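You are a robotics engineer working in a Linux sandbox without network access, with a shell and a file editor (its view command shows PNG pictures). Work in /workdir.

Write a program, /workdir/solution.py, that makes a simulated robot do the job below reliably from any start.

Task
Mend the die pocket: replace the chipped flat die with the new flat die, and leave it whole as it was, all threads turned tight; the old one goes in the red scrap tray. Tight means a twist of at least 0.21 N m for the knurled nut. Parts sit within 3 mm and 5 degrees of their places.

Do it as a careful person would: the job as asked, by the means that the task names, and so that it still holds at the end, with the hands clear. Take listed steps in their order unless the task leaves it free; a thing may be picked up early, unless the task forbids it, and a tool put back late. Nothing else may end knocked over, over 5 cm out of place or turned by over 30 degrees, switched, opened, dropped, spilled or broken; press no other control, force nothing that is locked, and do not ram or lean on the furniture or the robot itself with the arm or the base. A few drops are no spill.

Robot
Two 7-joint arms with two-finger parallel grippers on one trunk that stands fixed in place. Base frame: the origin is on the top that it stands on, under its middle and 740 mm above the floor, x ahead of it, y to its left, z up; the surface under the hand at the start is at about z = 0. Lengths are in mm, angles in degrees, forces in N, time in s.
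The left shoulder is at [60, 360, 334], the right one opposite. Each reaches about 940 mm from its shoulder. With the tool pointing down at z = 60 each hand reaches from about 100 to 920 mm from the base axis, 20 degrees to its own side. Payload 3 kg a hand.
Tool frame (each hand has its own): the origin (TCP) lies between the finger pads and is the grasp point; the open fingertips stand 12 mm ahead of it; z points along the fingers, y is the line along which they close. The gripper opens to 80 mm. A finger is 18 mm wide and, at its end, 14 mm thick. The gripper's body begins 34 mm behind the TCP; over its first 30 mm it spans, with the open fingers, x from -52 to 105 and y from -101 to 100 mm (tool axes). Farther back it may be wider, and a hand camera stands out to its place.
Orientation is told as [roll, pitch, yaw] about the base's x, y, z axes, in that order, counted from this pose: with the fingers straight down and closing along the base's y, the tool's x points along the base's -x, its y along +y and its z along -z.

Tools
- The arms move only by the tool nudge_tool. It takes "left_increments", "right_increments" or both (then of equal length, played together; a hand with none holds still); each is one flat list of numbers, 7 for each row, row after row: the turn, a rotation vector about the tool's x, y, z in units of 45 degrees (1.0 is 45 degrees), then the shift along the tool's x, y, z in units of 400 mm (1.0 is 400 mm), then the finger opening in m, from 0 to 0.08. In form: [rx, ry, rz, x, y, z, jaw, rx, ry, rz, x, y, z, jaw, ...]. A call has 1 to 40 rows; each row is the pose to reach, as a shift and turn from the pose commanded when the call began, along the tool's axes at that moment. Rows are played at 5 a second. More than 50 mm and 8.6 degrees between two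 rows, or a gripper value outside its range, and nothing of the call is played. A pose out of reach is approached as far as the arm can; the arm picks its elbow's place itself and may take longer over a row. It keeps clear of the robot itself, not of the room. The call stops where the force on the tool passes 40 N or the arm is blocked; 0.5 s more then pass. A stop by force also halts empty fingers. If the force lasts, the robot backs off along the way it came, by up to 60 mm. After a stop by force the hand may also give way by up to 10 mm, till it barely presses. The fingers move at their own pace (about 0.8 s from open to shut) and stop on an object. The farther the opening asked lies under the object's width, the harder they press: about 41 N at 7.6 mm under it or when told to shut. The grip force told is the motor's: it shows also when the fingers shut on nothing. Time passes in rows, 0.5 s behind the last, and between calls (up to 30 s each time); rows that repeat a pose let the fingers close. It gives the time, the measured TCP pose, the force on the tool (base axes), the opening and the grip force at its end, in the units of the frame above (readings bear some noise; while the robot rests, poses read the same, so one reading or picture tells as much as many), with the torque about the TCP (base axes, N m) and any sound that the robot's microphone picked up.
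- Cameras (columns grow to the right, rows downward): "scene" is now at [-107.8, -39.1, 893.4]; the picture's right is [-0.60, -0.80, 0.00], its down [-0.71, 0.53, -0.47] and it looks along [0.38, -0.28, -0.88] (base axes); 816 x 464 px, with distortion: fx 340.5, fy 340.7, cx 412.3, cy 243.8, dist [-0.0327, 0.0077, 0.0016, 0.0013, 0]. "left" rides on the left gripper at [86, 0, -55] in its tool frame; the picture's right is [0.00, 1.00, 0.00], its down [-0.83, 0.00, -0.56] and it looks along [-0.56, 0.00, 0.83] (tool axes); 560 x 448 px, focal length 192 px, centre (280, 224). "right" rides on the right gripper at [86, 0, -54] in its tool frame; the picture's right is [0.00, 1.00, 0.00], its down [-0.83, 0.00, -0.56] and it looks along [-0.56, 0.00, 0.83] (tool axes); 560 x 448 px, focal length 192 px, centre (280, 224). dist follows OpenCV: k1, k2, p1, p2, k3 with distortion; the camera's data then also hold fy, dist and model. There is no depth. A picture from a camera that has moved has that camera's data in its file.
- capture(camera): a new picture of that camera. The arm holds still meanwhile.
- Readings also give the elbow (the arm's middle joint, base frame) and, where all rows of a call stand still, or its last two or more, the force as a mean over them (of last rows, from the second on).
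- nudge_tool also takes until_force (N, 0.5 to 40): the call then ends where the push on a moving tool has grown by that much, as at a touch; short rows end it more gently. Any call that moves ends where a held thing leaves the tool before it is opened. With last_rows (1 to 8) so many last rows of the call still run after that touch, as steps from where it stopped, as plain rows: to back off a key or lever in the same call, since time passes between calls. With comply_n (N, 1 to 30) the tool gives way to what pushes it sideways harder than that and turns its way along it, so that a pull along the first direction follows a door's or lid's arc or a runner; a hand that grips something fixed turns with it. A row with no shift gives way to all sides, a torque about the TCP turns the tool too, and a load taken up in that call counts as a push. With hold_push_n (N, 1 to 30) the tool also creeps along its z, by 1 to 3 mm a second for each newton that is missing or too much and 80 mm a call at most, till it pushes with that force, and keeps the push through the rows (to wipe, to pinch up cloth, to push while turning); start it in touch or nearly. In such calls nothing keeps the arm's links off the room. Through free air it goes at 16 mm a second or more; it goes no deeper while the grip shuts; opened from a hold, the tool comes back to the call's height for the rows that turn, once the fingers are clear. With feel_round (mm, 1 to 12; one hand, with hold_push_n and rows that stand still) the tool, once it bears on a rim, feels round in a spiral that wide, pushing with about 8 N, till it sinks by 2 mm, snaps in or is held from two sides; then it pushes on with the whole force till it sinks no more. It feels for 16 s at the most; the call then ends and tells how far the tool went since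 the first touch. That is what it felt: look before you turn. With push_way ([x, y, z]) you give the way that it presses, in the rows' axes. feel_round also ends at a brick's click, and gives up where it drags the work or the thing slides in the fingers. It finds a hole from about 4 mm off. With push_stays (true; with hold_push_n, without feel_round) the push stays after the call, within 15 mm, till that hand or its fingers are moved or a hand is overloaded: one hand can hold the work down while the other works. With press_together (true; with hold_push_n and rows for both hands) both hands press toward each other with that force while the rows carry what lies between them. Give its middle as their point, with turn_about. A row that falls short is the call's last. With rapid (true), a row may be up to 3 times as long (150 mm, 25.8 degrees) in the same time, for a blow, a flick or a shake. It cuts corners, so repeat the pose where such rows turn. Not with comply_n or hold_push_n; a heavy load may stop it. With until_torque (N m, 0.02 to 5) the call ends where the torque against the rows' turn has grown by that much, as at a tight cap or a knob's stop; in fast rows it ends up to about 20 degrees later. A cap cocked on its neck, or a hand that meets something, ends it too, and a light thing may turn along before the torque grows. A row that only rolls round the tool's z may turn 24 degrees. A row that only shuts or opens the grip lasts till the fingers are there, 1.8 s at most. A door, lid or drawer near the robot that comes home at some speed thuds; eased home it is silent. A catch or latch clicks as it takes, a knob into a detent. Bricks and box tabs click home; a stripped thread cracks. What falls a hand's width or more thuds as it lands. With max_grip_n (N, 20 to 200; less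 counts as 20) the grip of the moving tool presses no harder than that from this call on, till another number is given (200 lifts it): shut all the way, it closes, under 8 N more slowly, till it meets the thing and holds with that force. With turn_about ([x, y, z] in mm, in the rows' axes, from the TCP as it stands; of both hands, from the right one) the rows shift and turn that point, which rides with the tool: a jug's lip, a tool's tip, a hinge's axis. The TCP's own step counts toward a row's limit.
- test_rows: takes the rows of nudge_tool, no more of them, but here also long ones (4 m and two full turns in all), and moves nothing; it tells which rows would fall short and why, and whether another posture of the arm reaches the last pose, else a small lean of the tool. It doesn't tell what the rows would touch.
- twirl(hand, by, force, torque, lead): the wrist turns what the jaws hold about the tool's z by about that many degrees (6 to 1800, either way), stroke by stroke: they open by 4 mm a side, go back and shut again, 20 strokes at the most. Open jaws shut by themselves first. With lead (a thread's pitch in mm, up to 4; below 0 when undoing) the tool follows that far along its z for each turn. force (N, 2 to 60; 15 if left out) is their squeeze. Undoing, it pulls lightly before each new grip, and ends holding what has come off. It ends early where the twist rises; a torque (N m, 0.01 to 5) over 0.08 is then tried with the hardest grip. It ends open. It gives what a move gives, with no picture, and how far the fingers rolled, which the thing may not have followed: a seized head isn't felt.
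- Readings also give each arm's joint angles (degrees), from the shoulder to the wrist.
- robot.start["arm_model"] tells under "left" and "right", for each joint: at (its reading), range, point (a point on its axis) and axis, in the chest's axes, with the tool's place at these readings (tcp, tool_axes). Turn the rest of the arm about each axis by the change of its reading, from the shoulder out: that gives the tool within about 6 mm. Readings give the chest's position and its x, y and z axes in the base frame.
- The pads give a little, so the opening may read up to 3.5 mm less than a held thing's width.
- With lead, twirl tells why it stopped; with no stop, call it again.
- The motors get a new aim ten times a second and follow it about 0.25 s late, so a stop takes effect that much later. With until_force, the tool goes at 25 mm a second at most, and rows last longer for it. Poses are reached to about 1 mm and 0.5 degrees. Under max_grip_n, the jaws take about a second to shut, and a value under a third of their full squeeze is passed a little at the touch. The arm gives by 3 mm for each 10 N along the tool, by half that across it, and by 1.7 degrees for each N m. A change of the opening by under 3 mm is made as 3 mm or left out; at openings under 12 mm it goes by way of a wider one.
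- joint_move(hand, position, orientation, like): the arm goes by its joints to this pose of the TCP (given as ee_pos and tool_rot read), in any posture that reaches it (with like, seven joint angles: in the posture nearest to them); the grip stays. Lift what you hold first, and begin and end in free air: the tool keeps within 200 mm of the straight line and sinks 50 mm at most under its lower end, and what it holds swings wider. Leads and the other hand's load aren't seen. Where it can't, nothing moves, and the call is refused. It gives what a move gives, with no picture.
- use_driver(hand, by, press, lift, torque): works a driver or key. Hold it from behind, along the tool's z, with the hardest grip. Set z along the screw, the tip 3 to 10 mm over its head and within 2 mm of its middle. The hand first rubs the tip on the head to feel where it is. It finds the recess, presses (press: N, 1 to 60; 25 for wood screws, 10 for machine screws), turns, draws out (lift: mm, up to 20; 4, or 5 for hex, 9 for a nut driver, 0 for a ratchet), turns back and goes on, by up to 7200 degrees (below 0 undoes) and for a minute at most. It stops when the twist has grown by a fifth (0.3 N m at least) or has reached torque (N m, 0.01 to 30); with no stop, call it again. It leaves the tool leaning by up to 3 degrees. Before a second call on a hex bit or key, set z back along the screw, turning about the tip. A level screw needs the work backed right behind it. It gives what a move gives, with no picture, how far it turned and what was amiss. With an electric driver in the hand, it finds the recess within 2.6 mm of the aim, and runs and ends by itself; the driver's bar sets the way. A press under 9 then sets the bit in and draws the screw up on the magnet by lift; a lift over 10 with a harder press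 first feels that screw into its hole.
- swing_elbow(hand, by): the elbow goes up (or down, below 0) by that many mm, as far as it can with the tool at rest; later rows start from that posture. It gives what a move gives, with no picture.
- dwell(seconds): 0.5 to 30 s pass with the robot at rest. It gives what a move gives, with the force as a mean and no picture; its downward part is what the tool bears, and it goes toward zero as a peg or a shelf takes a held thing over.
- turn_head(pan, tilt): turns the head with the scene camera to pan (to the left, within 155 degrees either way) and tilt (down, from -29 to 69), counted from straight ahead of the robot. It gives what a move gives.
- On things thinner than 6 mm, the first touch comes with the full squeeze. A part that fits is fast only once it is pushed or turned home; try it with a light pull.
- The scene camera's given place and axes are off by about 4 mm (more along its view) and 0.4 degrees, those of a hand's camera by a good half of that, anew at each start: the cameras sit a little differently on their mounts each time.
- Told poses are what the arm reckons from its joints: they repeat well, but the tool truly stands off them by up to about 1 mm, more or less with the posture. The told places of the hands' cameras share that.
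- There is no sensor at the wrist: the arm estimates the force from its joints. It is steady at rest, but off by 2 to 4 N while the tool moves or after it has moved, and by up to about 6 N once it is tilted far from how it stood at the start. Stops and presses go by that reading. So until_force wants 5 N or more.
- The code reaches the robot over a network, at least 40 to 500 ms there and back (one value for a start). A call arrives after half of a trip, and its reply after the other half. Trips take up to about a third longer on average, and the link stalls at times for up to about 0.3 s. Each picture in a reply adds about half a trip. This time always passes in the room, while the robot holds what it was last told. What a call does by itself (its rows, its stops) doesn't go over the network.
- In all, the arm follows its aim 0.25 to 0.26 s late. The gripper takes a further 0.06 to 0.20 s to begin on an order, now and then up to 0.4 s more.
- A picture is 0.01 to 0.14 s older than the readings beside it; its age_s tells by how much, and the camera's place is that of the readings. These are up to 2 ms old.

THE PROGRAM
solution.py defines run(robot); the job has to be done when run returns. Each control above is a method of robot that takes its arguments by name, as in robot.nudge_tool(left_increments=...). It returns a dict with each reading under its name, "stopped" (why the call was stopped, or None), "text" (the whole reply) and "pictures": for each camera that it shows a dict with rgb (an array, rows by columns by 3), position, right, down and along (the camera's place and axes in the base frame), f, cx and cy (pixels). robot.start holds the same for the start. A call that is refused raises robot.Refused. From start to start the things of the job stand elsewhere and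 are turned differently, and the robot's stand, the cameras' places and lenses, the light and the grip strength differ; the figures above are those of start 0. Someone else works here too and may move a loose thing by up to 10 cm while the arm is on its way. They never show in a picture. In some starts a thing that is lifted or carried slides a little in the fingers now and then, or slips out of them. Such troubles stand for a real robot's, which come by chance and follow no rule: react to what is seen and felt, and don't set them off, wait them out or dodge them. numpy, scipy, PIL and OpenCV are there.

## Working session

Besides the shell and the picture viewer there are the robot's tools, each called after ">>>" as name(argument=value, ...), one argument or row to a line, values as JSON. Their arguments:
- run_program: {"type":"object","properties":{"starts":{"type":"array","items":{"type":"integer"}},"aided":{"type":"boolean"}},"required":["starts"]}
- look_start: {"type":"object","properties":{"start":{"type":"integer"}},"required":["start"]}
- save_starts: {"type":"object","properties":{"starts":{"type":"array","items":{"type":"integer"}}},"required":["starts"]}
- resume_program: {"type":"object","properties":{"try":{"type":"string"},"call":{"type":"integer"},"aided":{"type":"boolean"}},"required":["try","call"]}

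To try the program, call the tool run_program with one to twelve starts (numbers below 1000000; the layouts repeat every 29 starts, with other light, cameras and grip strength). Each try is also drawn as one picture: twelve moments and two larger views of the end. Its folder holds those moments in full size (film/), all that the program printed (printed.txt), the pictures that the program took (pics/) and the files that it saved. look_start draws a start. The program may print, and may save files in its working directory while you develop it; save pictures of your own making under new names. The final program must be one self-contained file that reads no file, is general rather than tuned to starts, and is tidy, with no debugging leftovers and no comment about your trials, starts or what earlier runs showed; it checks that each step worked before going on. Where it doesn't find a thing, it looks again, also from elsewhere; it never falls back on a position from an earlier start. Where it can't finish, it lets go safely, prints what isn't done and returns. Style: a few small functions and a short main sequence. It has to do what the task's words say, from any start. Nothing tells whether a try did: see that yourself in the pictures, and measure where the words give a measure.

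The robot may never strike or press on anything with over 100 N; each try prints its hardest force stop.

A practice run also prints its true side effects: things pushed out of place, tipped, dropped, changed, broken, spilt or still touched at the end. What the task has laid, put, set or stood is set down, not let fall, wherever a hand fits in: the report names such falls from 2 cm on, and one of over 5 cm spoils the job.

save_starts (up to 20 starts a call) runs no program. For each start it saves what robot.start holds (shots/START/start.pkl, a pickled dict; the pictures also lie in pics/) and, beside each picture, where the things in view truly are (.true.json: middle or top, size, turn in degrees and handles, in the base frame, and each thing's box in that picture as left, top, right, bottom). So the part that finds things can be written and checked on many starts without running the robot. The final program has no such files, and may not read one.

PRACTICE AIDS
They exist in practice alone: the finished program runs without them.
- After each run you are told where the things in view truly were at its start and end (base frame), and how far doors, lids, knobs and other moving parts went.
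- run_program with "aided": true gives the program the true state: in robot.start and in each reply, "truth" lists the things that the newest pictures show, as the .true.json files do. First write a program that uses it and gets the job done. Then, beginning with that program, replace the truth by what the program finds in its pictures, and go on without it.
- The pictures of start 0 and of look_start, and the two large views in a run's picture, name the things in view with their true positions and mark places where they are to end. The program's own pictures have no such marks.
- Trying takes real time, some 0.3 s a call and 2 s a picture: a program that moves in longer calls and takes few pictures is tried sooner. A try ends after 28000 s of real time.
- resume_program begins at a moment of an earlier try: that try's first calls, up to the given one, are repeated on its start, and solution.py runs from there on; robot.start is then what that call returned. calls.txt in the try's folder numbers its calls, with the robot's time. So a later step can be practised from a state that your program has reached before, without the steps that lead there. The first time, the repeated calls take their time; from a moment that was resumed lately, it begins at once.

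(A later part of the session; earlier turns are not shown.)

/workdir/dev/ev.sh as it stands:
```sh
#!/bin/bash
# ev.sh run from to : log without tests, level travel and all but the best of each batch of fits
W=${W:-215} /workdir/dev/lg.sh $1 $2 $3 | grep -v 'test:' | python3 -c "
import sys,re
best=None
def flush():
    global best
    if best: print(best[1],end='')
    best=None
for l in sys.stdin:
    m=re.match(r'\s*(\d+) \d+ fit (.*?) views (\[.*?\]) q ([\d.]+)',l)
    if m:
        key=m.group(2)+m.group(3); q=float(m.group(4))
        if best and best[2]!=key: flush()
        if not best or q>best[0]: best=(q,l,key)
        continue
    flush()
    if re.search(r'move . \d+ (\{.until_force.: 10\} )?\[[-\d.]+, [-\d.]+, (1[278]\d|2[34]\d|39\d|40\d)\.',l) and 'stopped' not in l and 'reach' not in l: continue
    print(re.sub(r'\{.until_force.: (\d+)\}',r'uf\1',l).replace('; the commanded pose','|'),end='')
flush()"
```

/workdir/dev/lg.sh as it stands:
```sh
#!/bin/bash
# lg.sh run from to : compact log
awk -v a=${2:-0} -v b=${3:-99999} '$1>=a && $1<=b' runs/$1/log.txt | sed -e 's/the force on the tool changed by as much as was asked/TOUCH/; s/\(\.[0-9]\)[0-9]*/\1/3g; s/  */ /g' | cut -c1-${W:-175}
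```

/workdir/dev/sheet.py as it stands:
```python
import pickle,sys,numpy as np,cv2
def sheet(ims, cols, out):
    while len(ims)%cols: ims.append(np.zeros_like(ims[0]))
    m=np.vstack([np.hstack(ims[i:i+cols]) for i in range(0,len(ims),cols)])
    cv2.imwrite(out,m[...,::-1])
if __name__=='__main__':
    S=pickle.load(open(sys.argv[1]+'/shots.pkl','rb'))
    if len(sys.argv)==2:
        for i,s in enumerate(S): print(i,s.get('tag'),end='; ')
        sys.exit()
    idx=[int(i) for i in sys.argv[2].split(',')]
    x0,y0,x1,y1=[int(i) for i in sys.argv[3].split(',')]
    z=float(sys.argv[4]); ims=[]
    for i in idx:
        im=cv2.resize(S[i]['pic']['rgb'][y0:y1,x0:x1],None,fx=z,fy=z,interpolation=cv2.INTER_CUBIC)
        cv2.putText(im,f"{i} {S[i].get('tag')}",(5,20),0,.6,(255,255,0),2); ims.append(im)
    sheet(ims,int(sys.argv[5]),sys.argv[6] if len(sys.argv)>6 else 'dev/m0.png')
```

```bash
cd /workdir; cat dev/tv.py; grep -c "slipped" runs/032_*/log.txt; grep "PRINT" runs/032_start80/log.txt | cut -c1-200; dev/ev.sh 032_start67 238 264 | cut -c1-200
```

```text
import sys,glob,pickle,json,time,os
sys.path.insert(0,'/workdir/dev')
from sheet import sheet
exec(''.join(open(f).read() for f in sorted(glob.glob('/workdir/src/*.py'))))
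np.set_printoptions(suppress=True,precision=2,linewidth=200)
def true_pose(t):
    n=t['name']; c=list(t['centre'])
    if n=='die pocket': c[2]=8
    if n=='knurled nut': c[2]+=3*np.cos(np.radians(t['tilt']))
    return frame(*c,yaw=t['yaw']+(90 if n=='die clamp' else 0),roll=t['tilt'])
KIND={'die pocket':POCKET,'flat die':NEW_DIE,'chipped flat die':OLD_DIE,'die clamp':CLAMP,'knurled nut':NUT,'scrap tray':TRAY}
TH={k:Thing(k,v) for k,v in KIND.items()}
def yaw_of(T): return np.degrees(np.arctan2(T[1,0],T[0,0]))
def hview(s,mount=np.eye(4)):
    H=frame(*s['p']); H[:3,:3]=s['R']@np.diag([-1.,1,-1])
    v=View(s['pic'],H@CAMERA@mount,H,s.get('gap',80)); v.hand=H; v.rgb=s['pic']['rgb']; return v
def overlay(v,items,others=[],box=(0,0,560,448),z=1.5,text=''):
    x0,y0,x1,y1=box; rgb=v.rgb.copy()
    rgb[cv2.morphologyEx(v.open,cv2.MORPH_GRADIENT,np.ones((2,2),np.uint8))>0]=(0,255,255)
    im=cv2.resize(rgb[y0:y1,x0:x1],None,fx=z,fy=z,interpolation=cv2.INTER_CUBIC)
    for th,T in items:
        P,n,f,w=match_edges(v,th,T,others,np.eye(4),1.5)
        for u,g in zip(v.project(placed(T,P)),w):
            cv2.circle(im,tuple(np.int32(((u+.5-[x0,y0])*z-.5)*16)),16,(0,255,0) if g else (255,0,255),-1,cv2.LINE_AA,4)
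    cv2.putText(im,text,(5,18),0,.55,(255,255,0),2)
    return im
def load_views(run):
    out={}
    with open(f'{run}/views.pkl','rb') as f:
        while True:
            try: d=pickle.load(f)
            except EOFError: break
            d['run']=run; out[d['n']]=d
    return out
def rview(d,mount=None):
    pic=dict(d['pic']); fs=sorted(glob.glob(f"{d['run']}/pics/*_left.png")+glob.glob(f"{d['run']}/pics/*_right.png"))
    fs=sorted([f for f in fs if not os.path.basename(f).startswith('000')],key=lambda f:int(os.path.basename(f).split('_')[0]))
    pic['rgb']=cv2.imread(fs[d['n']-1])[...,::-1].copy()
    v=View(pic,d['hand']@(d['camera'] if mount is None else CAMERA@mount),d['hand'],d['gap']); v.hand=d['hand']; v.rgb=pic['rgb']; return v
def rbench(d):
    B=Bench()
    for th,T in zip(B.things,d['things']): th.host=None; th.offset=T
    B.new_die.mark=d['mark'] and Mark(*d['mark']); B.ends=d['ends']; B.spots=d.get('spots')
    B.fixtures+=[Box(frame(end,lane,0,pitch=26)@frame(100,0,150),np.array((100,25,150))) for end,lane in zip(B.ends,B.lanes)]
    return B
class FakeRobot:
    Refused=ValueError
    def __init__(s):
        s.start=pickle.load(open('/workdir/shots/0/start.pkl','rb'))
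    def test_rows(s,**k): return {'text':'every row is in reach'}
def rjob(d,main=None):
    J=Job(FakeRobot()); B=rbench(d); J.bench=B
    for a in J.arms: a.bench=B
    J.arms.sort(key=lambda a:a.side!=(main or d['side'])); J.arm=J.arms[0]; J.arm.pose=d['hand']; J.arm.jaw=d['gap']
    return J
def fmt(T):
    e = Rotation.from_matrix(T[:3, :3] @ frame(pitch=1e-3)[:3, :3]).as_euler('ZYX', degrees=True)
    return '(%.1f %.1f %.1f | %.1f %.1f %.1f)' % (*T[:3, 3], *e)
runs/032_start115/log.txt:0
runs/032_start58/log.txt:1
runs/032_start61/log.txt:3
runs/032_start62/log.txt:1
runs/032_start63/log.txt:1
runs/032_start67/log.txt:3
runs/032_start69/log.txt:0
runs/032_start75/log.txt:0
runs/032_start77/log.txt:0
runs/032_start79/log.txt:0
runs/032_start80/log.txt:1
runs/032_start82/log.txt:0
 304   541 PRINT Trying again: stopped in row 2 (left hand): the arm was blocked (forearm on something outside); the commanded pose is now the measured one.
 316   555 PRINT Trying again: stopped in row 2 (left hand): the arm was blocked; the commanded pose is now the measured one.
 367   664 PRINT Trying again: the new die slipped out of the fingers.
 463   812 PRINT Trying again: the hand does not get there.
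 600  1093 PRINT Stopped: the new die is nowhere to be seen. Not done: put the new die in its place; put the clamp in its place; put the clamp in its place; screw a nut on tight; screw a nut on tight;
 238 410 move l 2 [104.5, -114.4, 63.5] [-0.1, -0.3, -163.2] F [-1.2, 1.1, 1.0] Mz 0.1 gap 25.6 42.0 
 239 413 move l 2 uf13 [104.2, -114.5, 105.7] [-0.1, -0.3, -163.2] F [0.8, 0.7, -0.2] Mz -0.0 gap 25.6 42.0 
 240 413 fit clamp views [25] q 0.91 (102.9 -114.7 98.0 | 16.8 1.3 0.2) moved [-1. -0.2 -0.3] ERR [-1.1 -0.7 -0. ] yaw -0.2 tilt 0 hold (1.3 -0.1 -7.7 | 180.0 1.0 0.1)
 240 413 PUT clamp Goal(host=None, seats=[])
 244 417 move l 6 [260.4, -230.2, 124.8] [-0.3, 0.2, -178.3] F [-1.1, 0.4, 0.1] Mz -0.0 gap 0.0 32.8 stopped in row 6 (left hand): the held thing left the tool| is now the measured one
 244 417 PRINT Trying again: the clamp slipped out of the fingers.
 244 417 BACK_OFF clamp
 246 419 fit clamp views [26] q 0.00 (105.7 -115.4 56.0 | 15.9 0.0 0.0) moved [ 1.3 -0.7 0. ] ERR [-18.3 61.6 0. ] yaw -1.1 tilt 0 
 246 419 FIND clamp [ 260.2 -230. ]
 262 438 fit clamp views [27, 28, 29, 30] q 0.93 (211.7 -218.8 13.2 | -52.2 0.0 90.0) moved [ 0.7 -0.6 0. ] ERR [-0.3 -1.8 0.2] yaw -21.2 tilt 90 
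 262 438 CHOOSE_GRIP clamp Goal(host=None, seats=[])
 264 438 APPROACH clamp (123.5 -177.9 63.7 | 17.4 0.0 -0.0) 42.4
```

```bash
cd /workdir; dev/ev.sh 032_start80 272 470 | cut -c1-190 | grep -v "^ *[0-9]* [0-9]* move . [0-9]* uf10 .*gap 3[0-9]" | head -90
```

```text
 272 491 APPROACH chipped die (208.4 -185.5 46.0 | -94.9 0.0 0.0) 36.0
 277 501 fit die pocket views [45] q 0.78 (215.7 -185.5 8.0 | -94.6 0.0 -0.0) moved [0.5 0.5 0. ] ERR [0.7 0.5 0. ] yaw 0.4 tilt 0 
 277 501 fit chipped die views [45] q 0.78 (209.9 -184.8 33.0 | -93.9 0.0 0.0) moved [0.9 0.1 0. ] ERR [0.9 1.2 0. ] yaw 1.1 tilt 0 
 278 503 move l 1 [209.4, -184.8, 88.1] [0.0, 0.0, -93.9] F [0.3, -0.4, -0.5] Mz -0.1 gap 35.3 0.0 
 280 505 fit chipped die views [46] q 0.74 (209.6 -185.2 33.0 | -93.9 0.0 0.0) moved [-0.2 -0.3 0. ] ERR [0.6 0.8 0. ] yaw 1.1 tilt 0 
 281 505 LIFT chipped die 20.0
 282 507 move l 2 [209.2, -184.6, 46.0] [0.0, 0.0, -94.1] F [1.7, 1.3, 0.7] Mz 0.0 gap 19.8 44.9 
 283 510 move l 2 uf13 [209.1, -184.4, 88.1] [0.0, 0.0, -93.9] F [0.4, -0.1, -7.3] Mz -0.3 gap 19.8 45.3 
 284 510 fit chipped die views [48] q 0.84 (209.4 -184.9 75.6 | -94.0 -0.4 -0.1) moved [ 0.3 -0.1 0.4] ERR [0.4 0.1 0.6] yaw 0.0 tilt 0 hold (0.5 0.3 -12.5 | -0.1 -0.4 -0.1)
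 284 510 PUT chipped die scrap tray
 289 516 move l 2 uf10 [399.7, 81.2, 75.2] [0.2, 0.3, -89.9] F [1.3, 0.5, -4.2] Mz 0.0 gap 19.8 44.7 
 290 516 fit chipped die views [49] q 0.89 (399.9 80.4 62.6 | -90.1 -0.3 0.1) moved [-0.2 -0.3 -0.1] ERR [-0.1 0.4 0.6] yaw -0.1 tilt 0 hold (0.8 0.2 -12.6 | -0.2 -0.6 -0.1)
 290 516 fit scrap tray views [49] q 0.89 (401.2 80.5 13.0 | -90.6 0.0 0.0) moved [1.4 0.3 0. ] ERR [ 1.2 0.5 -0. ] yaw -0.6 tilt 0 
 291 518 move l 1 [400.8, 81.0, 75.9] [0.2, 0.8, -90.4] F [0.5, 0.1, -5.3] Mz -0.0 gap 19.8 45.0 
 292 521 move l 8 uf6 [400.8, 81.3, 35.0] [0.2, 0.8, -90.4] F [1.0, 1.1, -3.6] Mz 0.0 gap 19.8 45.2 stopped in row 5 (left hand): TOUCH| now lies on the row's line, as far along as 
 293 522 move l 2 [401.0, 81.1, 34.8] [-0.1, 0.7, -90.4] F [1.1, 1.1, 0.9] Mz -0.1 gap 29.8 0.0 
 294 523 move l 2 [401.2, 81.0, 76.5] [0.0, 0.7, -90.4] F [1.8, -0.4, -2.5] Mz -0.1 gap 29.8 0.0 
 295 523 fit scrap tray views [50] q 0.62 (400.8 77.4 13.0 | -91.4 0.0 0.0) moved [-0.4 -3.1 0. ] ERR [ 0.8 -2.6 -0. ] yaw -1.4 tilt 0 
 295 523 fit chipped die views [50] q 0.72 (401.4 80.3 21.0 | -89.8 0.0 0.0) moved [0.6 3. 0. ] ERR [ 0.4 0.3 -0. ] yaw 1.2 tilt 0 
 295 523 CHOOSE_GRIP new die die pocket
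 297 523 APPROACH new die (323.0 -468.4 30.0 | 102.8 45.0 0.0) 36.0
 302 537 fit new die views [51] q 0.95 (323.4 -473.4 17.0 | -76.7 0.0 0.0) moved [-1.1 1.8 0. ] ERR [-0.6 1.6 -0. ] yaw 0.3 tilt 0 
 303 539 move l 1 [321.0, -466.9, 71.8] [-0.4, 44.8, 103.1] F [2.5, 0.7, -2.2] Mz -0.2 gap 36.0 0.1 
 304 541 PRINT Trying again: stopped in row 2 (left hand): the arm was blocked (forearm on something outside)| is now the measured one.
 304 541 BACK_OFF new die
 305 542 move l 2 [327.0, -467.8, 49.4] [-0.1, 45.5, 103.6] F [1.4, 1.2, -1.0] Mz -0.2 gap 44.0 0.0 
 306 543 move l 2 [327.1, -467.5, 91.8] [-0.1, 45.5, 103.5] F [2.4, 1.3, -3.7] Mz -0.3 gap 44.0 0.0 
 307 543 fit new die views [52] q 0.89 (323.8 -473.7 17.0 | -76.8 0.0 -0.0) moved [ 0.3 -0.3 0. ] ERR [-0.2 1.3 -0. ] yaw 0.2 tilt 0 
 307 543 CHOOSE_GRIP new die die pocket
 309 543 APPROACH new die (318.1 -449.4 30.0 | 103.2 45.0 0.0) 36.0
 314 552 fit new die views [53] q 1.00 (324.2 -473.9 17.0 | -77.4 0.0 0.0) moved [ 0.4 -0.2 0. ] ERR [ 0.2 1.1 -0. ] yaw -0.4 tilt 0 
 315 553 move l 1 [319.6, -449.6, 72.1] [0.1, 44.9, 102.5] F [2.1, 1.0, -2.0] Mz -0.3 gap 36.0 0.1 
 316 555 PRINT Trying again: stopped in row 2 (left hand): the arm was blocked| is now the measured one.
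 316 555 BACK_OFF new die
 317 557 move l 2 [321.6, -450.4, 48.9] [0.0, 45.3, 102.7] F [1.2, 1.0, -1.6] Mz -0.1 gap 44.0 0.0 
 318 558 move l 2 [322.1, -450.2, 90.1] [0.0, 45.2, 102.8] F [2.5, 1.5, -3.3] Mz -0.4 gap 44.0 0.1 
 319 558 fit new die views [54] q 0.93 (323.9 -472.9 17.0 | -77.2 0.0 0.0) moved [-0.3 0.9 0. ] ERR [-0.1 2.1 -0. ] yaw -0.2 tilt 0 
 319 558 CHOOSE_GRIP new die die pocket
 326 574 APPROACH new die (323.9 -472.9 30.0 | -77.2 0.0 0.0) 36.0
 330 593 fit new die views [55] q 0.82 (324.1 -476.4 17.0 | -77.3 0.0 0.0) moved [ 0.2 -3.5 0. ] ERR [ 0.1 -1.4 -0. ] yaw -0.3 tilt 0 mount [ 0.1 -0.3 -4.1] 
 331 594 move r 1 [323.3, -476.5, 72.3] [0.4, -0.1, -77.4] F [0.0, 0.7, -1.3] Mz 0.1 gap 36.0 0.1 
 333 598 fit new die views [56] q 0.83 (324.1 -477.6 17.0 | -77.3 0.0 0.0) moved [-0. -1.2 0. ] ERR [ 0.1 -2.6 -0. ] yaw -0.3 tilt 0 mount [ 0.1 -0.1 -1.2] 
 333 598 LIFT new die 20.0
 334 600 move r 2 [324.4, -476.2, 29.7] [-0.3, 0.1, -77.4] F [-2.5, -2.0, 0.4] Mz 0.3 gap 19.8 44.7 
 335 602 move r 2 uf13 [324.0, -476.2, 72.4] [-0.4, 0.1, -77.4] F [-0.1, -0.7, -7.5] Mz 0.2 gap 19.8 45.3 
 336 602 fit new die views [57] q 0.68 (324.1 -477.8 59.7 | -77.3 -1.0 -0.5) moved [ 0. -0.7 0.8] ERR [ 0.1 -3.8 -0.3] yaw -0.3 tilt 0 hold (1.6 -0.1 -12.7 | 0.1 -1.1 -0.1)
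 336 602 PUT new die die pocket
 341 612 move r 2 uf10 [160.0, 28.3, 72.5] [-0.3, -0.2, 60.0] F [-1.2, -1.1, -5.9] Mz 0.2 gap 19.8 45.0 
 342 612 fit new die views [58] q 0.74 (161.2 30.2 57.5 | 59.9 0.2 -0.4) moved [ 0.2 0.6 -2.4] ERR [ 2.2 3.2 -2.5] yaw -0.1 tilt 0 hold (2.2 0.0 -15.1 | -0.1 0.4 -0.1)
 343 613 move r 1 [158.1, 27.8, 74.7] [-0.2, -1.4, 59.9] F [-0.8, -0.2, -6.5] Mz 0.2 gap 19.8 45.4 
 344 617 move r 8 uf6 [158.8, 27.9, 30.7] [0.2, -1.1, 60.4] F [-1.2, 0.2, -4.8] Mz 0.2 gap 19.8 44.7 stopped in row 8 (right hand): TOUCH| now lies on the row's line, as far along a
 345 619 move r 2 [158.7, 27.9, 30.6] [0.2, -1.1, 60.4] F [-1.7, -0.4, -0.5] Mz 0.1 gap 29.8 0.0 
 346 620 move r 2 [159.0, 27.5, 73.1] [0.2, -1.1, 60.4] F [-1.9, -0.2, -2.1] Mz 0.3 gap 29.8 0.1 
 347 620 fit new die views [59] q 0.84 (159.4 29.3 17.0 | 60.5 0.0 -0.0) moved [-0.6 -0.7 0. ] ERR [1.4 2.3 0. ] yaw 0.5 tilt 0 mount [-0. 0.8 -3. ] 
 347 620 CHOOSE_GRIP new die die pocket
 353 632 APPROACH new die (159.4 29.3 30.0 | -119.5 0.0 -0.0) 36.0
 358 654 fit new die views [60] q 0.77 (158.5 27.4 17.0 | 60.4 0.0 0.0) moved [-0.9 -1.9 0. ] ERR [0.5 0.4 0. ] yaw 0.4 tilt 0 
 359 655 move l 1 [158.0, 27.7, 72.5] [-0.2, -0.2, -119.8] F [0.4, 2.3, 0.0] Mz -0.1 gap 36.0 0.0 
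 361 658 fit new die views [61] q 0.76 (158.5 27.6 17.0 | 60.7 0.0 -0.0) moved [-0. 0.2 0. ] ERR [0.5 0.6 0. ] yaw 0.7 tilt 0 
 361 658 LIFT new die 20.00000000000001
 362 659 move l 2 [158.9, 27.4, 30.3] [0.2, 0.1, -119.5] F [0.8, -0.3, 0.2] Mz -0.0 gap 19.8 44.7 
 363 662 move l 2 uf13 [158.8, 27.5, 72.5] [0.2, 0.1, -119.5] F [1.0, 0.7, -6.7] Mz -0.1 gap 19.8 45.0 
 364 662 fit new die views [62] q 0.74 (159.1 26.9 59.6 | 60.6 0.8 0.1) moved [ 0.3 -0.6 0.3] ERR [ 1.1 -0.1 0.6] yaw 0.6 tilt 0 hold (0.4 0.5 -12.9 | -179.9 0.9 0.3)
 364 662 PUT new die die pocket
 367 664 move l 2 [158.9, 26.9, 123.8] [0.2, -0.1, -119.4] F [1.4, 1.6, -3.3] Mz -0.2 gap 0.0 34.4 stopped in row 2 (left hand): the held thing left the tool| is now the measured one
 367 664 PRINT Trying again: the new die slipped out of the fingers.
 367 664 BACK_OFF new die
 369 665 fit new die views [63] q 0.05 (160.6 26.4 17.0 | 61.6 -0.0 -180.0) moved [ 2.1 -1.1 0. ] ERR [-15.4 11.4 7. ] yaw 21.6 tilt 90 
 369 665 FIND new die [159. 27.2]
 385 682 fit new die views [64, 65, 66, 67] q 0.72 (176.8 15.4 10.0 | 40.6 0.0 90.0) moved [-1.8 -0.8 0. ] ERR [0.8 0.4 0. ] yaw 0.6 tilt 90 
 385 682 CHOOSE_GRIP new die die pocket
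 387 682 APPROACH new die (176.8 15.4 16.0 | -139.4 0.0 0.0) 50.0
 390 695 move l 2 uf10 [176.9, 15.6, 57.8] [0.1, 0.0, -139.2] F [0.3, 1.3, -0.3] Mz 0.0 gap 49.9 0.0 
 391 695 fit new die views [68] q 0.72 (177.2 15.9 10.0 | 40.3 0.0 90.0) moved [0.4 0.5 0. ] ERR [1.2 0.9 0. ] yaw 0.3 tilt 90 
 392 696 move l 1 [176.7, 15.4, 57.7] [0.1, 0.0, -139.5] F [0.2, 1.4, 0.3] Mz -0.0 gap 49.9 0.1 
 393 698 move l 2 uf10 [177.3, 16.4, 16.4] [0.1, 0.1, -139.9] F [1.2, -0.2, -0.6] Mz -0.1 gap 49.9 0.1 
 394 698 fit new die views [69] q 0.67 (177.1 15.9 10.0 | 40.5 0.0 90.0) moved [-0.1 0. 0. ] ERR [1.1 0.9 0. ] yaw 0.5 tilt 90 
 394 698 LIFT new die 34.00000000000001
 395 700 move l 2 [177.9, 16.1, 16.4] [0.1, 0.1, -139.9] F [1.3, 0.7, -0.2] Mz -0.2 gap 33.8 45.2 
 396 703 move l 2 uf13 [177.9, 16.3, 58.5] [0.1, 0.1, -139.9] F [1.0, 1.2, -6.9] Mz -0.1 gap 33.8 45.4 
 397 703 fit new die views [70] q 0.73 (177.1 15.2 49.6 | 40.5 0.8 90.0) moved [-0.4 -0.8 -2.5] ERR [0.1 0.2 0.6] yaw 0.5 tilt 90 hold (1.3 0.3 -8.9 | -179.6 0.9 90.1)
 397 703 PUT new die die pocket
 403 714 fit new die views [71] q 0.79 (489.1 239.3 53.2 | 30.1 1.1 90.3) moved [-0.4 -0.3 -0.3] ERR [ 0.1 -0.7 1.2] yaw 0.1 tilt 90 hold (1.7 0.4 -9.2 | -179.6 1.1 90.1)
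 404 716 move l 1 [491.4, 241.5, 61.6] [-0.3, 0.0, -149.8] F [0.2, -0.2, -4.1] Mz 0.0 gap 33.8 45.5 
 405 720 move l 8 uf6 [491.1, 241.7, 20.0] [0.4, 0.2, -149.9] F [0.8, 1.2, -5.3] Mz -0.0 gap 33.8 45.2 stopped in row 7 (left hand): TOUCH| now lies on the row's line, as far along 
 406 721 move l 2 [491.2, 241.7, 20.0] [0.4, 0.2, -149.9] F [0.4, 1.6, -0.2] Mz -0.0 gap 44.0 0.0 
 407 722 move l 2 [491.0, 241.4, 61.4] [0.4, 0.2, -149.9] F [0.0, 1.0, -1.6] Mz -0.2 gap 44.0 0.0 
 408 722 fit new die views [72] q 0.83 (490.7 241.0 10.0 | 30.2 0.0 90.0) moved [0.7 1. 0. ] ERR [-0.3 -0. 0. ] yaw 0.2 tilt 90 
 408 722 CHOOSE_GRIP new die die pocket
 410 722 APPROACH new die (496.8 244.5 16.0 | 30.2 45.0 -0.0) 50.0
```

```bash
cd /workdir; ls runs/032_start80/ runs/032_start80/film | head -40
```

```text
runs/032_start80/:
calls.txt
film
film.png
log.txt
pics
printed.txt
solution.py
views.pkl

runs/032_start80/film:
00_0s.png
01_19s.png
02_69s.png
03_108s.png
04_209s.png
05_263s.png
06_368s.png
07_458s.png
08_631s.png
09_780s.png
10_1014s.png
11_1122s.png
```

```bash
cd /workdir; dev/ev.sh 032_start80 410 560 | cut -c1-200 | head -70
```

```text
 410 722 APPROACH new die (496.8 244.5 16.0 | 30.2 45.0 -0.0) 50.0
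 415 738 move l 4 uf10 [496.9, 244.4, 57.6] [-0.3, 45.1, 29.7] F [1.4, 2.1, -1.0] Mz -0.0 gap 49.9 0.2 
 416 738 fit new die views [73] q 0.90 (491.2 242.1 10.0 | 30.3 -0.0 90.0) moved [0.4 1.1 0. ] ERR [0.2 1.1 0. ] yaw 0.3 tilt 90 
 417 740 move l 1 [496.9, 245.0, 58.8] [-0.3, 45.1, 30.2] F [1.7, 1.7, -1.9] Mz -0.0 gap 49.9 0.1 
 418 742 move l 2 uf10 [497.7, 245.9, 15.7] [0.3, 44.9, 30.6] F [1.4, 2.2, 0.1] Mz 0.2 gap 49.9 0.0 
 419 742 fit new die views [74] q 0.89 (490.9 241.7 10.0 | 30.2 0.0 90.0) moved [-0.2 -0.4 0. ] ERR [-0.1 0.7 0. ] yaw 0.2 tilt 90 
 419 742 LIFT new die 34.00000000000001
 420 744 move l 2 [497.5, 246.1, 15.3] [0.2, 44.9, 30.5] F [1.4, 2.1, 0.9] Mz 0.1 gap 33.8 45.0 
 421 746 move l 2 uf13 [497.7, 246.4, 57.9] [0.3, 44.8, 30.6] F [1.0, 1.5, -7.8] Mz -0.1 gap 33.8 44.8 
 422 746 fit new die views [75] q 0.79 (490.2 242.4 50.5 | 30.4 0.2 90.0) moved [-0.6 -0. -1.6] ERR [ 0.2 1.4 -1.5] yaw 0.4 tilt 90 hold (-0.8 0.3 -11.2 | -0.0 -44.6 89.8)
 422 746 PUT new die die pocket
 427 755 move l 1 uf10 [482.1, 239.2, 95.3] [0.2, -45.2, -0.1] F [1.7, 1.1, -4.1] Mz -0.0 gap 33.8 44.4 
 428 755 fit new die views [76] q 0.80 (488.9 239.5 86.8 | -3.0 -86.5 92.8) moved [-0.5 -0.1 -0. ] ERR [ 0.9 0.5 -0.2] yaw 119.0 tilt 90 hold (-1.2 0.2 -10.8 | -0.1 -41.3 89.8)
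 429 756 move l 1 [482.6, 239.6, 94.8] [0.2, -48.6, -0.3] F [0.9, 1.4, -6.1] Mz -0.1 gap 33.8 44.8 
 430 760 move l 8 uf6 [482.6, 240.2, 53.8] [-0.2, -47.9, 0.1] F [0.7, 1.6, -3.2] Mz -0.1 gap 33.8 45.1 stopped in row 8 (left hand): TOUCH| now lies on the row's line, as far along 
 431 761 move l 2 [482.6, 240.2, 53.7] [-0.2, -47.9, 0.1] F [1.0, 1.5, 0.5] Mz -0.1 gap 44.0 0.1 
 432 762 move l 2 [482.5, 239.9, 95.8] [-0.2, -47.8, 0.1] F [0.9, 0.9, -2.1] Mz -0.2 gap 44.0 0.1 
 433 762 fit new die views [77] q 0.48 (490.5 239.9 45.0 | 88.7 -90.0 0.0) moved [ 0.5 -0.1 0. ] ERR [-0.5 -0.1 0. ] yaw 176.3 tilt 90 
 433 762 CHOOSE_GRIP new die die pocket
 435 762 APPROACH new die (490.5 239.9 66.0 | -91.3 0.0 0.0) 36.0
 439 771 move l 1 uf10 [490.6, 239.8, 108.1] [0.0, 0.2, -91.3] F [1.2, 1.1, 0.4] Mz 0.0 gap 36.0 0.1 
 440 771 fit new die views [78] q 0.32 (491.0 238.8 45.0 | 90.0 -90.0 -0.1) moved [ 0.5 -1.1 0. ] ERR [ 0. -1.2 0. ] yaw -2.6 tilt 90 
 440 771 FIND new die [490.6 239.8]
 457 788 fit new die views [79, 80, 81, 82] q 0.47 (491.1 239.8 45.3 | 117.5 -89.8 -28.5) moved [ 0.6 -0. 0.3] ERR [ 0.1 -0.2 0.3] yaw -62.4 tilt 90 
 463 812 move l 3 uf10 [331.0, -299.4, 230.7] [0.1, 0.3, 22.2] F [0.5, 0.7, -0.4] Mz -0.0 gap 36.0 0.0 left hand out of reach, approached as far as the arm can: row 1 (row 1: the arm would meet the ot
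 463 812 PRINT Trying again: the hand does not get there.
 463 812 BACK_OFF new die
 465 813 fit new die views [83] q 0.76 (492.3 244.1 45.0 | -91.8 -90.0 0.1) moved [1.8 4.2 0. ] ERR [1.3 4.1 0. ] yaw -4.3 tilt 90 
 465 813 CHOOSE_GRIP new die die pocket
 467 813 APPROACH new die (492.3 244.1 66.0 | -91.8 -45.0 -0.0) 36.0
 469 816 move l 2 [330.9, -237.3, 229.4] [-0.1, 0.4, 24.2] F [0.9, -1.2, -0.8] Mz 0.0 gap 36.0 0.1 
 471 828 move l 4 uf10 [492.5, 245.3, 107.8] [-0.2, -44.9, -91.6] F [2.6, 1.3, -1.2] Mz -0.2 gap 36.0 0.1 
 472 828 fit new die views [84] q 0.39 (491.4 242.2 45.0 | 88.6 -90.0 0.1) moved [-0.9 -1.9 0. ] ERR [0.4 2.2 0. ] yaw 176.2 tilt 90 
 472 828 FIND new die [492.5 245.3]
 489 847 fit new die views [85, 86, 87, 88] q 0.50 (174.2 80.6 68.3 | 112.2 -3.7 -3.5) moved [-2.3 7.9 -4.3] ERR [-316.8 -159.4 23.3] yaw -67.8 tilt 90 
 508 890 fit new die views [89, 90, 91, 92] q 0.68 (493.6 247.1 46.6 | -126.4 -89.6 35.7) moved [1.3 3. 1.6] ERR [2.6 7.1 1.6] yaw 53.5 tilt 90 
 524 926 fit new die views [93, 94, 95, 96] q 0.52 (493.7 243.5 46.3 | 43.9 -89.2 -135.4) moved [ 1.4 -0.6 1.3] ERR [2.7 3.5 1.3] yaw -136.0 tilt 90 
 540 962 fit new die views [97, 98, 99, 100] q 0.64 (493.1 244.1 45.0 | 88.2 -90.0 -0.1) moved [ 0.9 -0. 0. ] ERR [2.1 4.1 0. ] yaw -4.4 tilt 90 
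```

View /workdir/runs/032_start80/film.png

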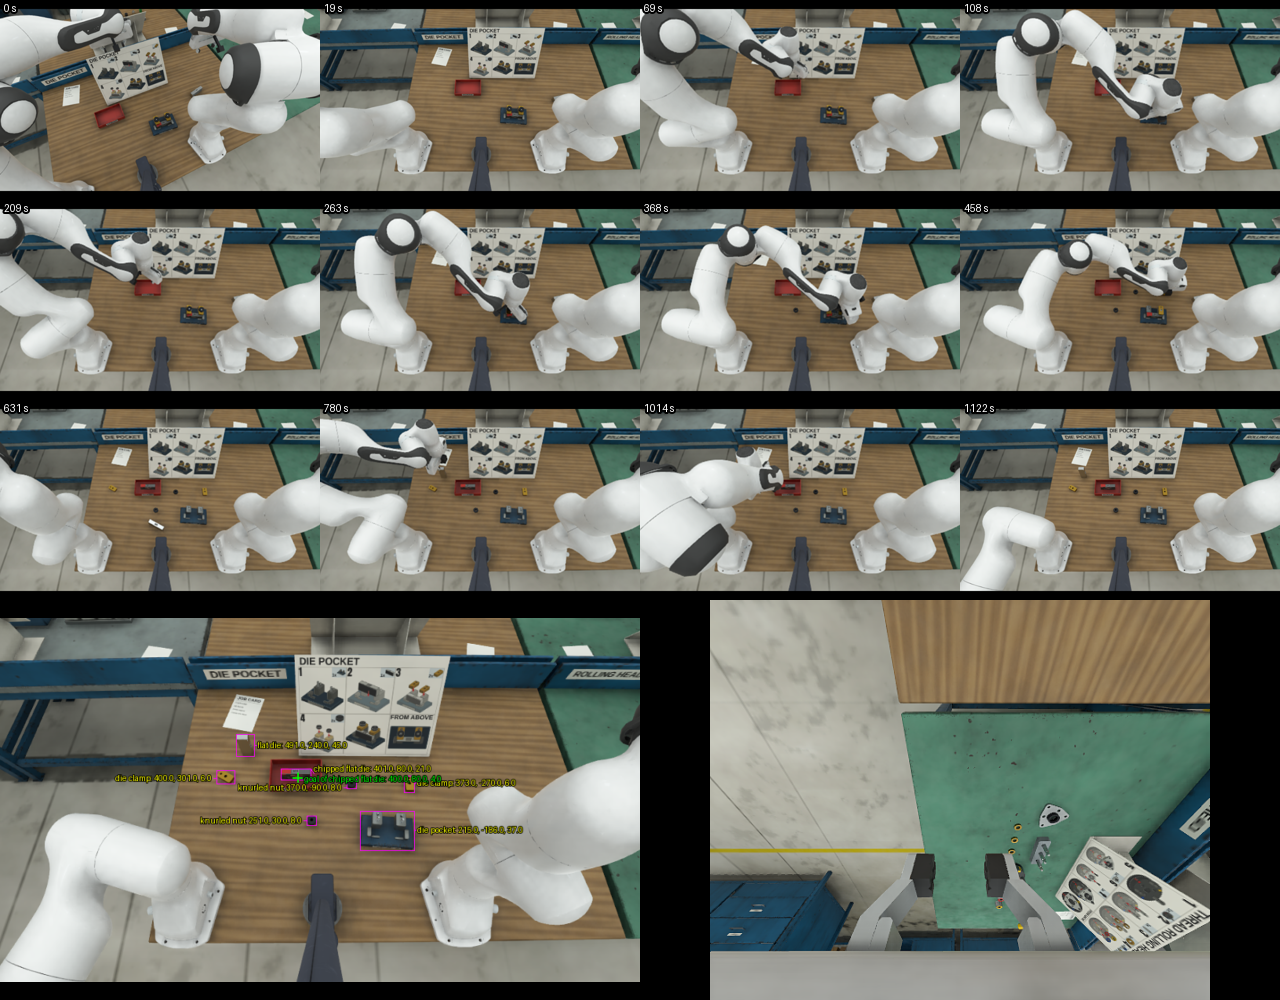

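```bash
cd /workdir; cat dev/show.py; python dev/show.py 032_start80 2 77 78 79 80 81 84
```

```text
# show.py RUN thing_index views... : overlay the believed pose of a thing
import sys; sys.path.insert(0,'/workdir/dev')
from tv import *
run='/workdir/runs/'+sys.argv[1]; k=int(sys.argv[2]); D=load_views(run); ims=[]
zoom=float(os.environ.get('Z',1))
for n in map(int,sys.argv[3:]):
    d=D[n]; v=rview(d); B=rbench(d); th=B.things[k]
    T=th.pose
    if os.environ.get('NEXT'): T=D[n+1]['things'][k]
    items=[(th,T)] if T is not None else []
    if zoom>1:
        c=v.project(T[None,:3,3])[0]; w,h=int(280/zoom),int(224/zoom); x0=int(np.clip(c[0]-w,0,560-2*w)); y0=int(np.clip(c[1]-h,0,448-2*h))
        ims.append(overlay(v,items,B.around(th),(x0,y0,x0+2*w,y0+2*h),zoom,str(n)))
    else: ims.append(overlay(v,items,B.around(th),z=1,text=str(n)))
ims=[cv2.resize(i,(560,448)) for i in ims]
while len(ims)%2 and len(ims)>1: ims.append(0*ims[0])
im=np.vstack([np.hstack(ims[i:i+2]) for i in range(0,len(ims),2)])
cv2.imwrite('/workdir/dev/m0.png',im[...,::-1])
```

View /workdir/dev/m0.png

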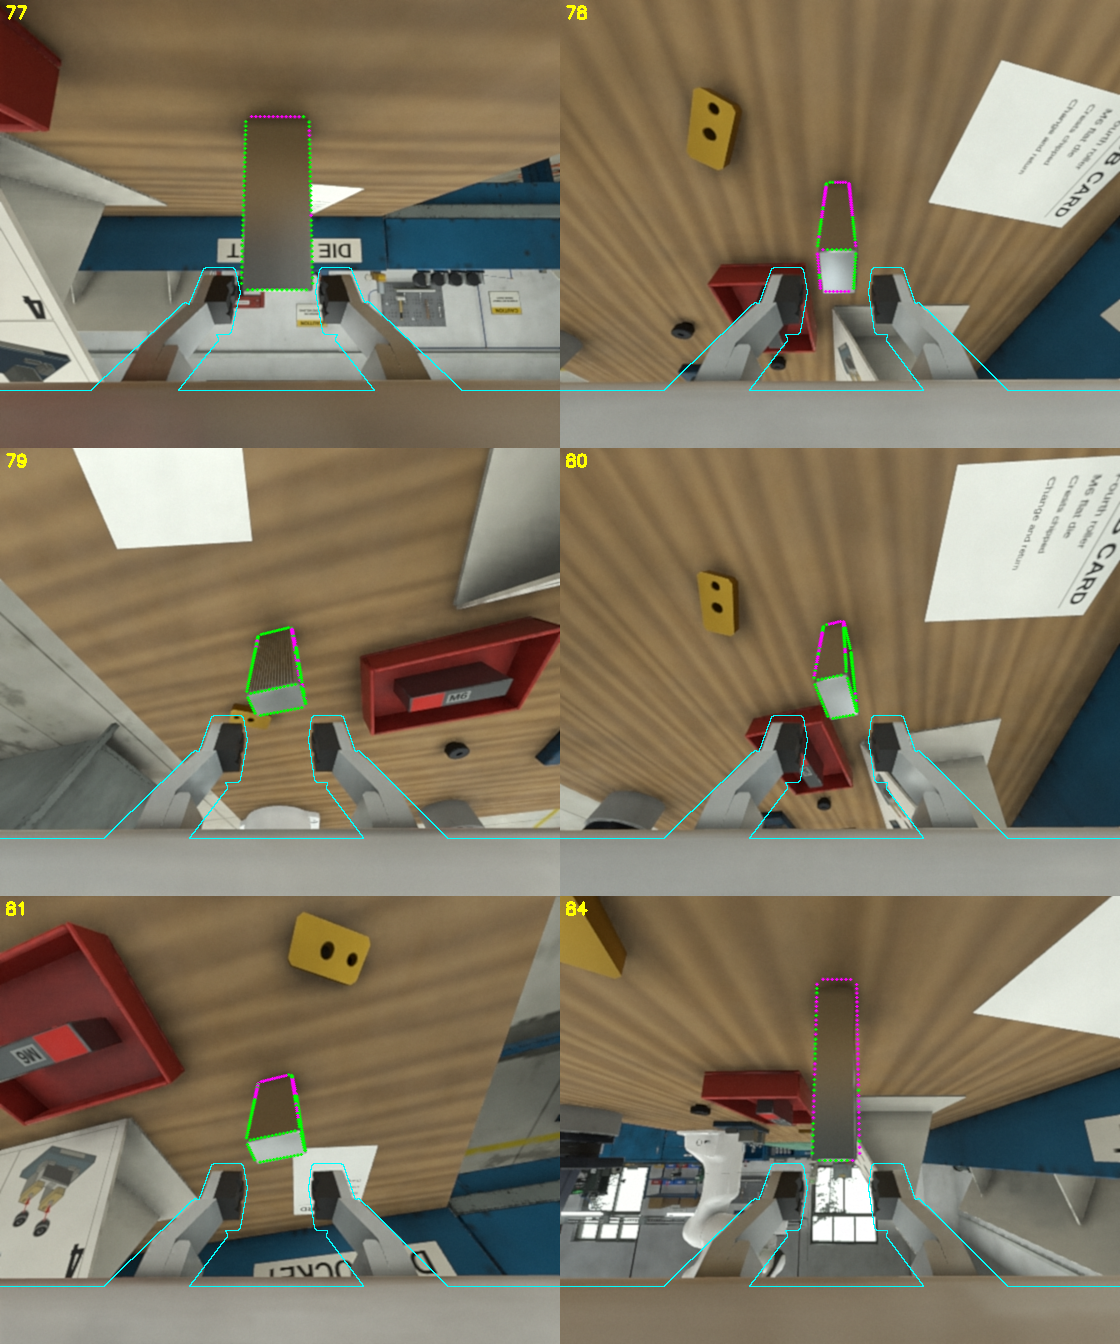

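```bash
cd /workdir; head -30 dev/p_hand.py; grep -n "PRINT" runs/032_start63/log.txt runs/032_start58/log.txt| cut -c1-170; grep "APPROACH\|FIND\|PUT" runs/032_start63/log.txt | cut -c1-90 | head -70
```

```text
def _run(robot):
    job = Job(robot); bench = job.bench
    l, r = job.arms
    r.park()
    robot.turn_head(pan=0, tilt=45)
    for k, (yaw, pitch) in enumerate([(90, 0), (0, 0), (0, -60), (-45, 0), (-90, 0)]):
        l.move(frame(330, 60, 450, yaw, pitch))
        robot.capture(camera='scene')
runs/032_start63/log.txt:132: 161   350 PRINT Trying again: the nut slipped out of the fingers.
runs/032_start63/log.txt:794: 839  1550 PRINT The die pocket is mended.
runs/032_start58/log.txt:304: 320   442 PRINT Trying again: the new die slipped out of the fingers.
runs/032_start58/log.txt:547: 556   848 PRINT The die pocket is mended.
   9    19 FIND die pocket [338.2 -93.9]
  26    57 FIND new die [273.4  76.7]
  42    78 FIND scrap tray [ 117.4 -130.4]
  59   100 APPROACH nut (339.9 -129.3 77.0 | 0.0 0.0 0.0) 44
 103   215 PUT nut Goal(host=None, seats=[])
 114   231 APPROACH nut (295.1 -79.3 77.0 | 0.0 0.0 0.0) 44
 158   345 PUT nut Goal(host=None, seats=[])
 163   352 FIND nut [ 430.1 -270.8]
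 181   372 APPROACH clamp (339.1 -130.0 63.7 | 41.7 0.0 0.0) 42.400000000000006
 191   394 PUT clamp Goal(host=None, seats=[])
 204   412 APPROACH clamp (295.4 -80.3 63.7 | 41.6 0.0 -0.0) 42.400000000000006
 215   431 PUT clamp Goal(host=None, seats=[])
 228   449 APPROACH chipped die (334.9 -89.3 46.0 | 131.6 0.0 0.0) 36.0
 240   472 PUT chipped die scrap tray
 253   490 APPROACH chipped die (309.3 299.8 30.0 | 179.9 10.0 -0.0) 36.0
 264   510 PUT chipped die scrap tray
 277   526 APPROACH chipped die (250.0 209.3 30.0 | -179.6 10.0 0.0) 36.0
 287   544 PUT chipped die scrap tray
 300   561 APPROACH chipped die (310.3 299.6 30.0 | -179.2 10.0 0.0) 36.0
 310   578 PUT chipped die scrap tray
 323   595 APPROACH chipped die (250.4 210.3 30.0 | -179.6 -10.0 0.0) 36.0
 334   614 PUT chipped die scrap tray
 347   632 APPROACH chipped die (310.6 300.0 30.0 | 179.9 10.0 0.0) 36.0
 358   651 PUT chipped die scrap tray
 371   668 APPROACH chipped die (400.8 299.7 30.0 | -149.8 10.0 -0.0) 36.0
 381   686 PUT chipped die scrap tray
 394   703 APPROACH chipped die (249.7 209.8 30.0 | -179.8 -10.0 -0.0) 36.0
 405   722 PUT chipped die scrap tray
 418   740 APPROACH chipped die (310.2 299.6 30.0 | -179.8 10.0 0.0) 36.0
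 429   759 PUT chipped die scrap tray
 442   776 APPROACH chipped die (400.9 300.4 30.0 | -149.9 10.0 -0.0) 36.0
 452   794 PUT chipped die scrap tray
 465   812 APPROACH chipped die (251.0 209.2 30.0 | -179.5 -10.0 0.0) 36.0
 476   831 PUT chipped die scrap tray
 489   848 APPROACH chipped die (310.5 300.1 30.0 | -179.8 10.0 0.0) 36.0
 500   867 PUT chipped die scrap tray
 513   884 APPROACH chipped die (401.3 300.3 30.0 | -149.3 10.0 0.0) 36.0
 523   902 PUT chipped die scrap tray
 536   920 APPROACH chipped die (250.9 209.8 30.0 | -180.0 -10.0 0.0) 36.0
 547   939 PUT chipped die scrap tray
 560   955 APPROACH chipped die (307.5 299.9 30.0 | -179.4 10.0 -0.0) 36.0
 571   974 PUT chipped die scrap tray
 584   995 APPROACH new die (263.4 74.3 30.0 | 101.5 0.0 0.0) 36.0
 595  1014 PUT new die die pocket
 608  1033 APPROACH clamp (159.1 90.0 13.7 | 60.3 0.0 0.0) 42.400000000000006
 619  1054 PUT clamp die pocket
 632  1071 APPROACH clamp (370.2 180.7 13.7 | -150.6 0.0 -0.0) 42.4
 643  1095 PUT clamp die pocket
 658  1132 APPROACH nut (430.9 91.2 15.0 | 131.5 0.0 -0.0) 43.8
 669  1154 PUT nut die pocket
 680  1169 APPROACH nut (337.9 -129.8 84.5 | 160.0 0.0 0.0) 44
 729  1307 APPROACH nut (432.4 -275.4 15.0 | 49.4 0.0 0.0) 43.800000000000004
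 740  1330 PUT nut die pocket
 754  1354 APPROACH nut (287.5 -89.6 84.5 | -14.8 0.0 0.0) 43.8
 758  1362 FIND nut [287.  -89.2]
 775  1382 APPROACH nut (287.7 -89.3 84.3 | 160.0 0.0 0.0) 44
 822  1528 FIND die pocket [ 322.4 -102.7]
```

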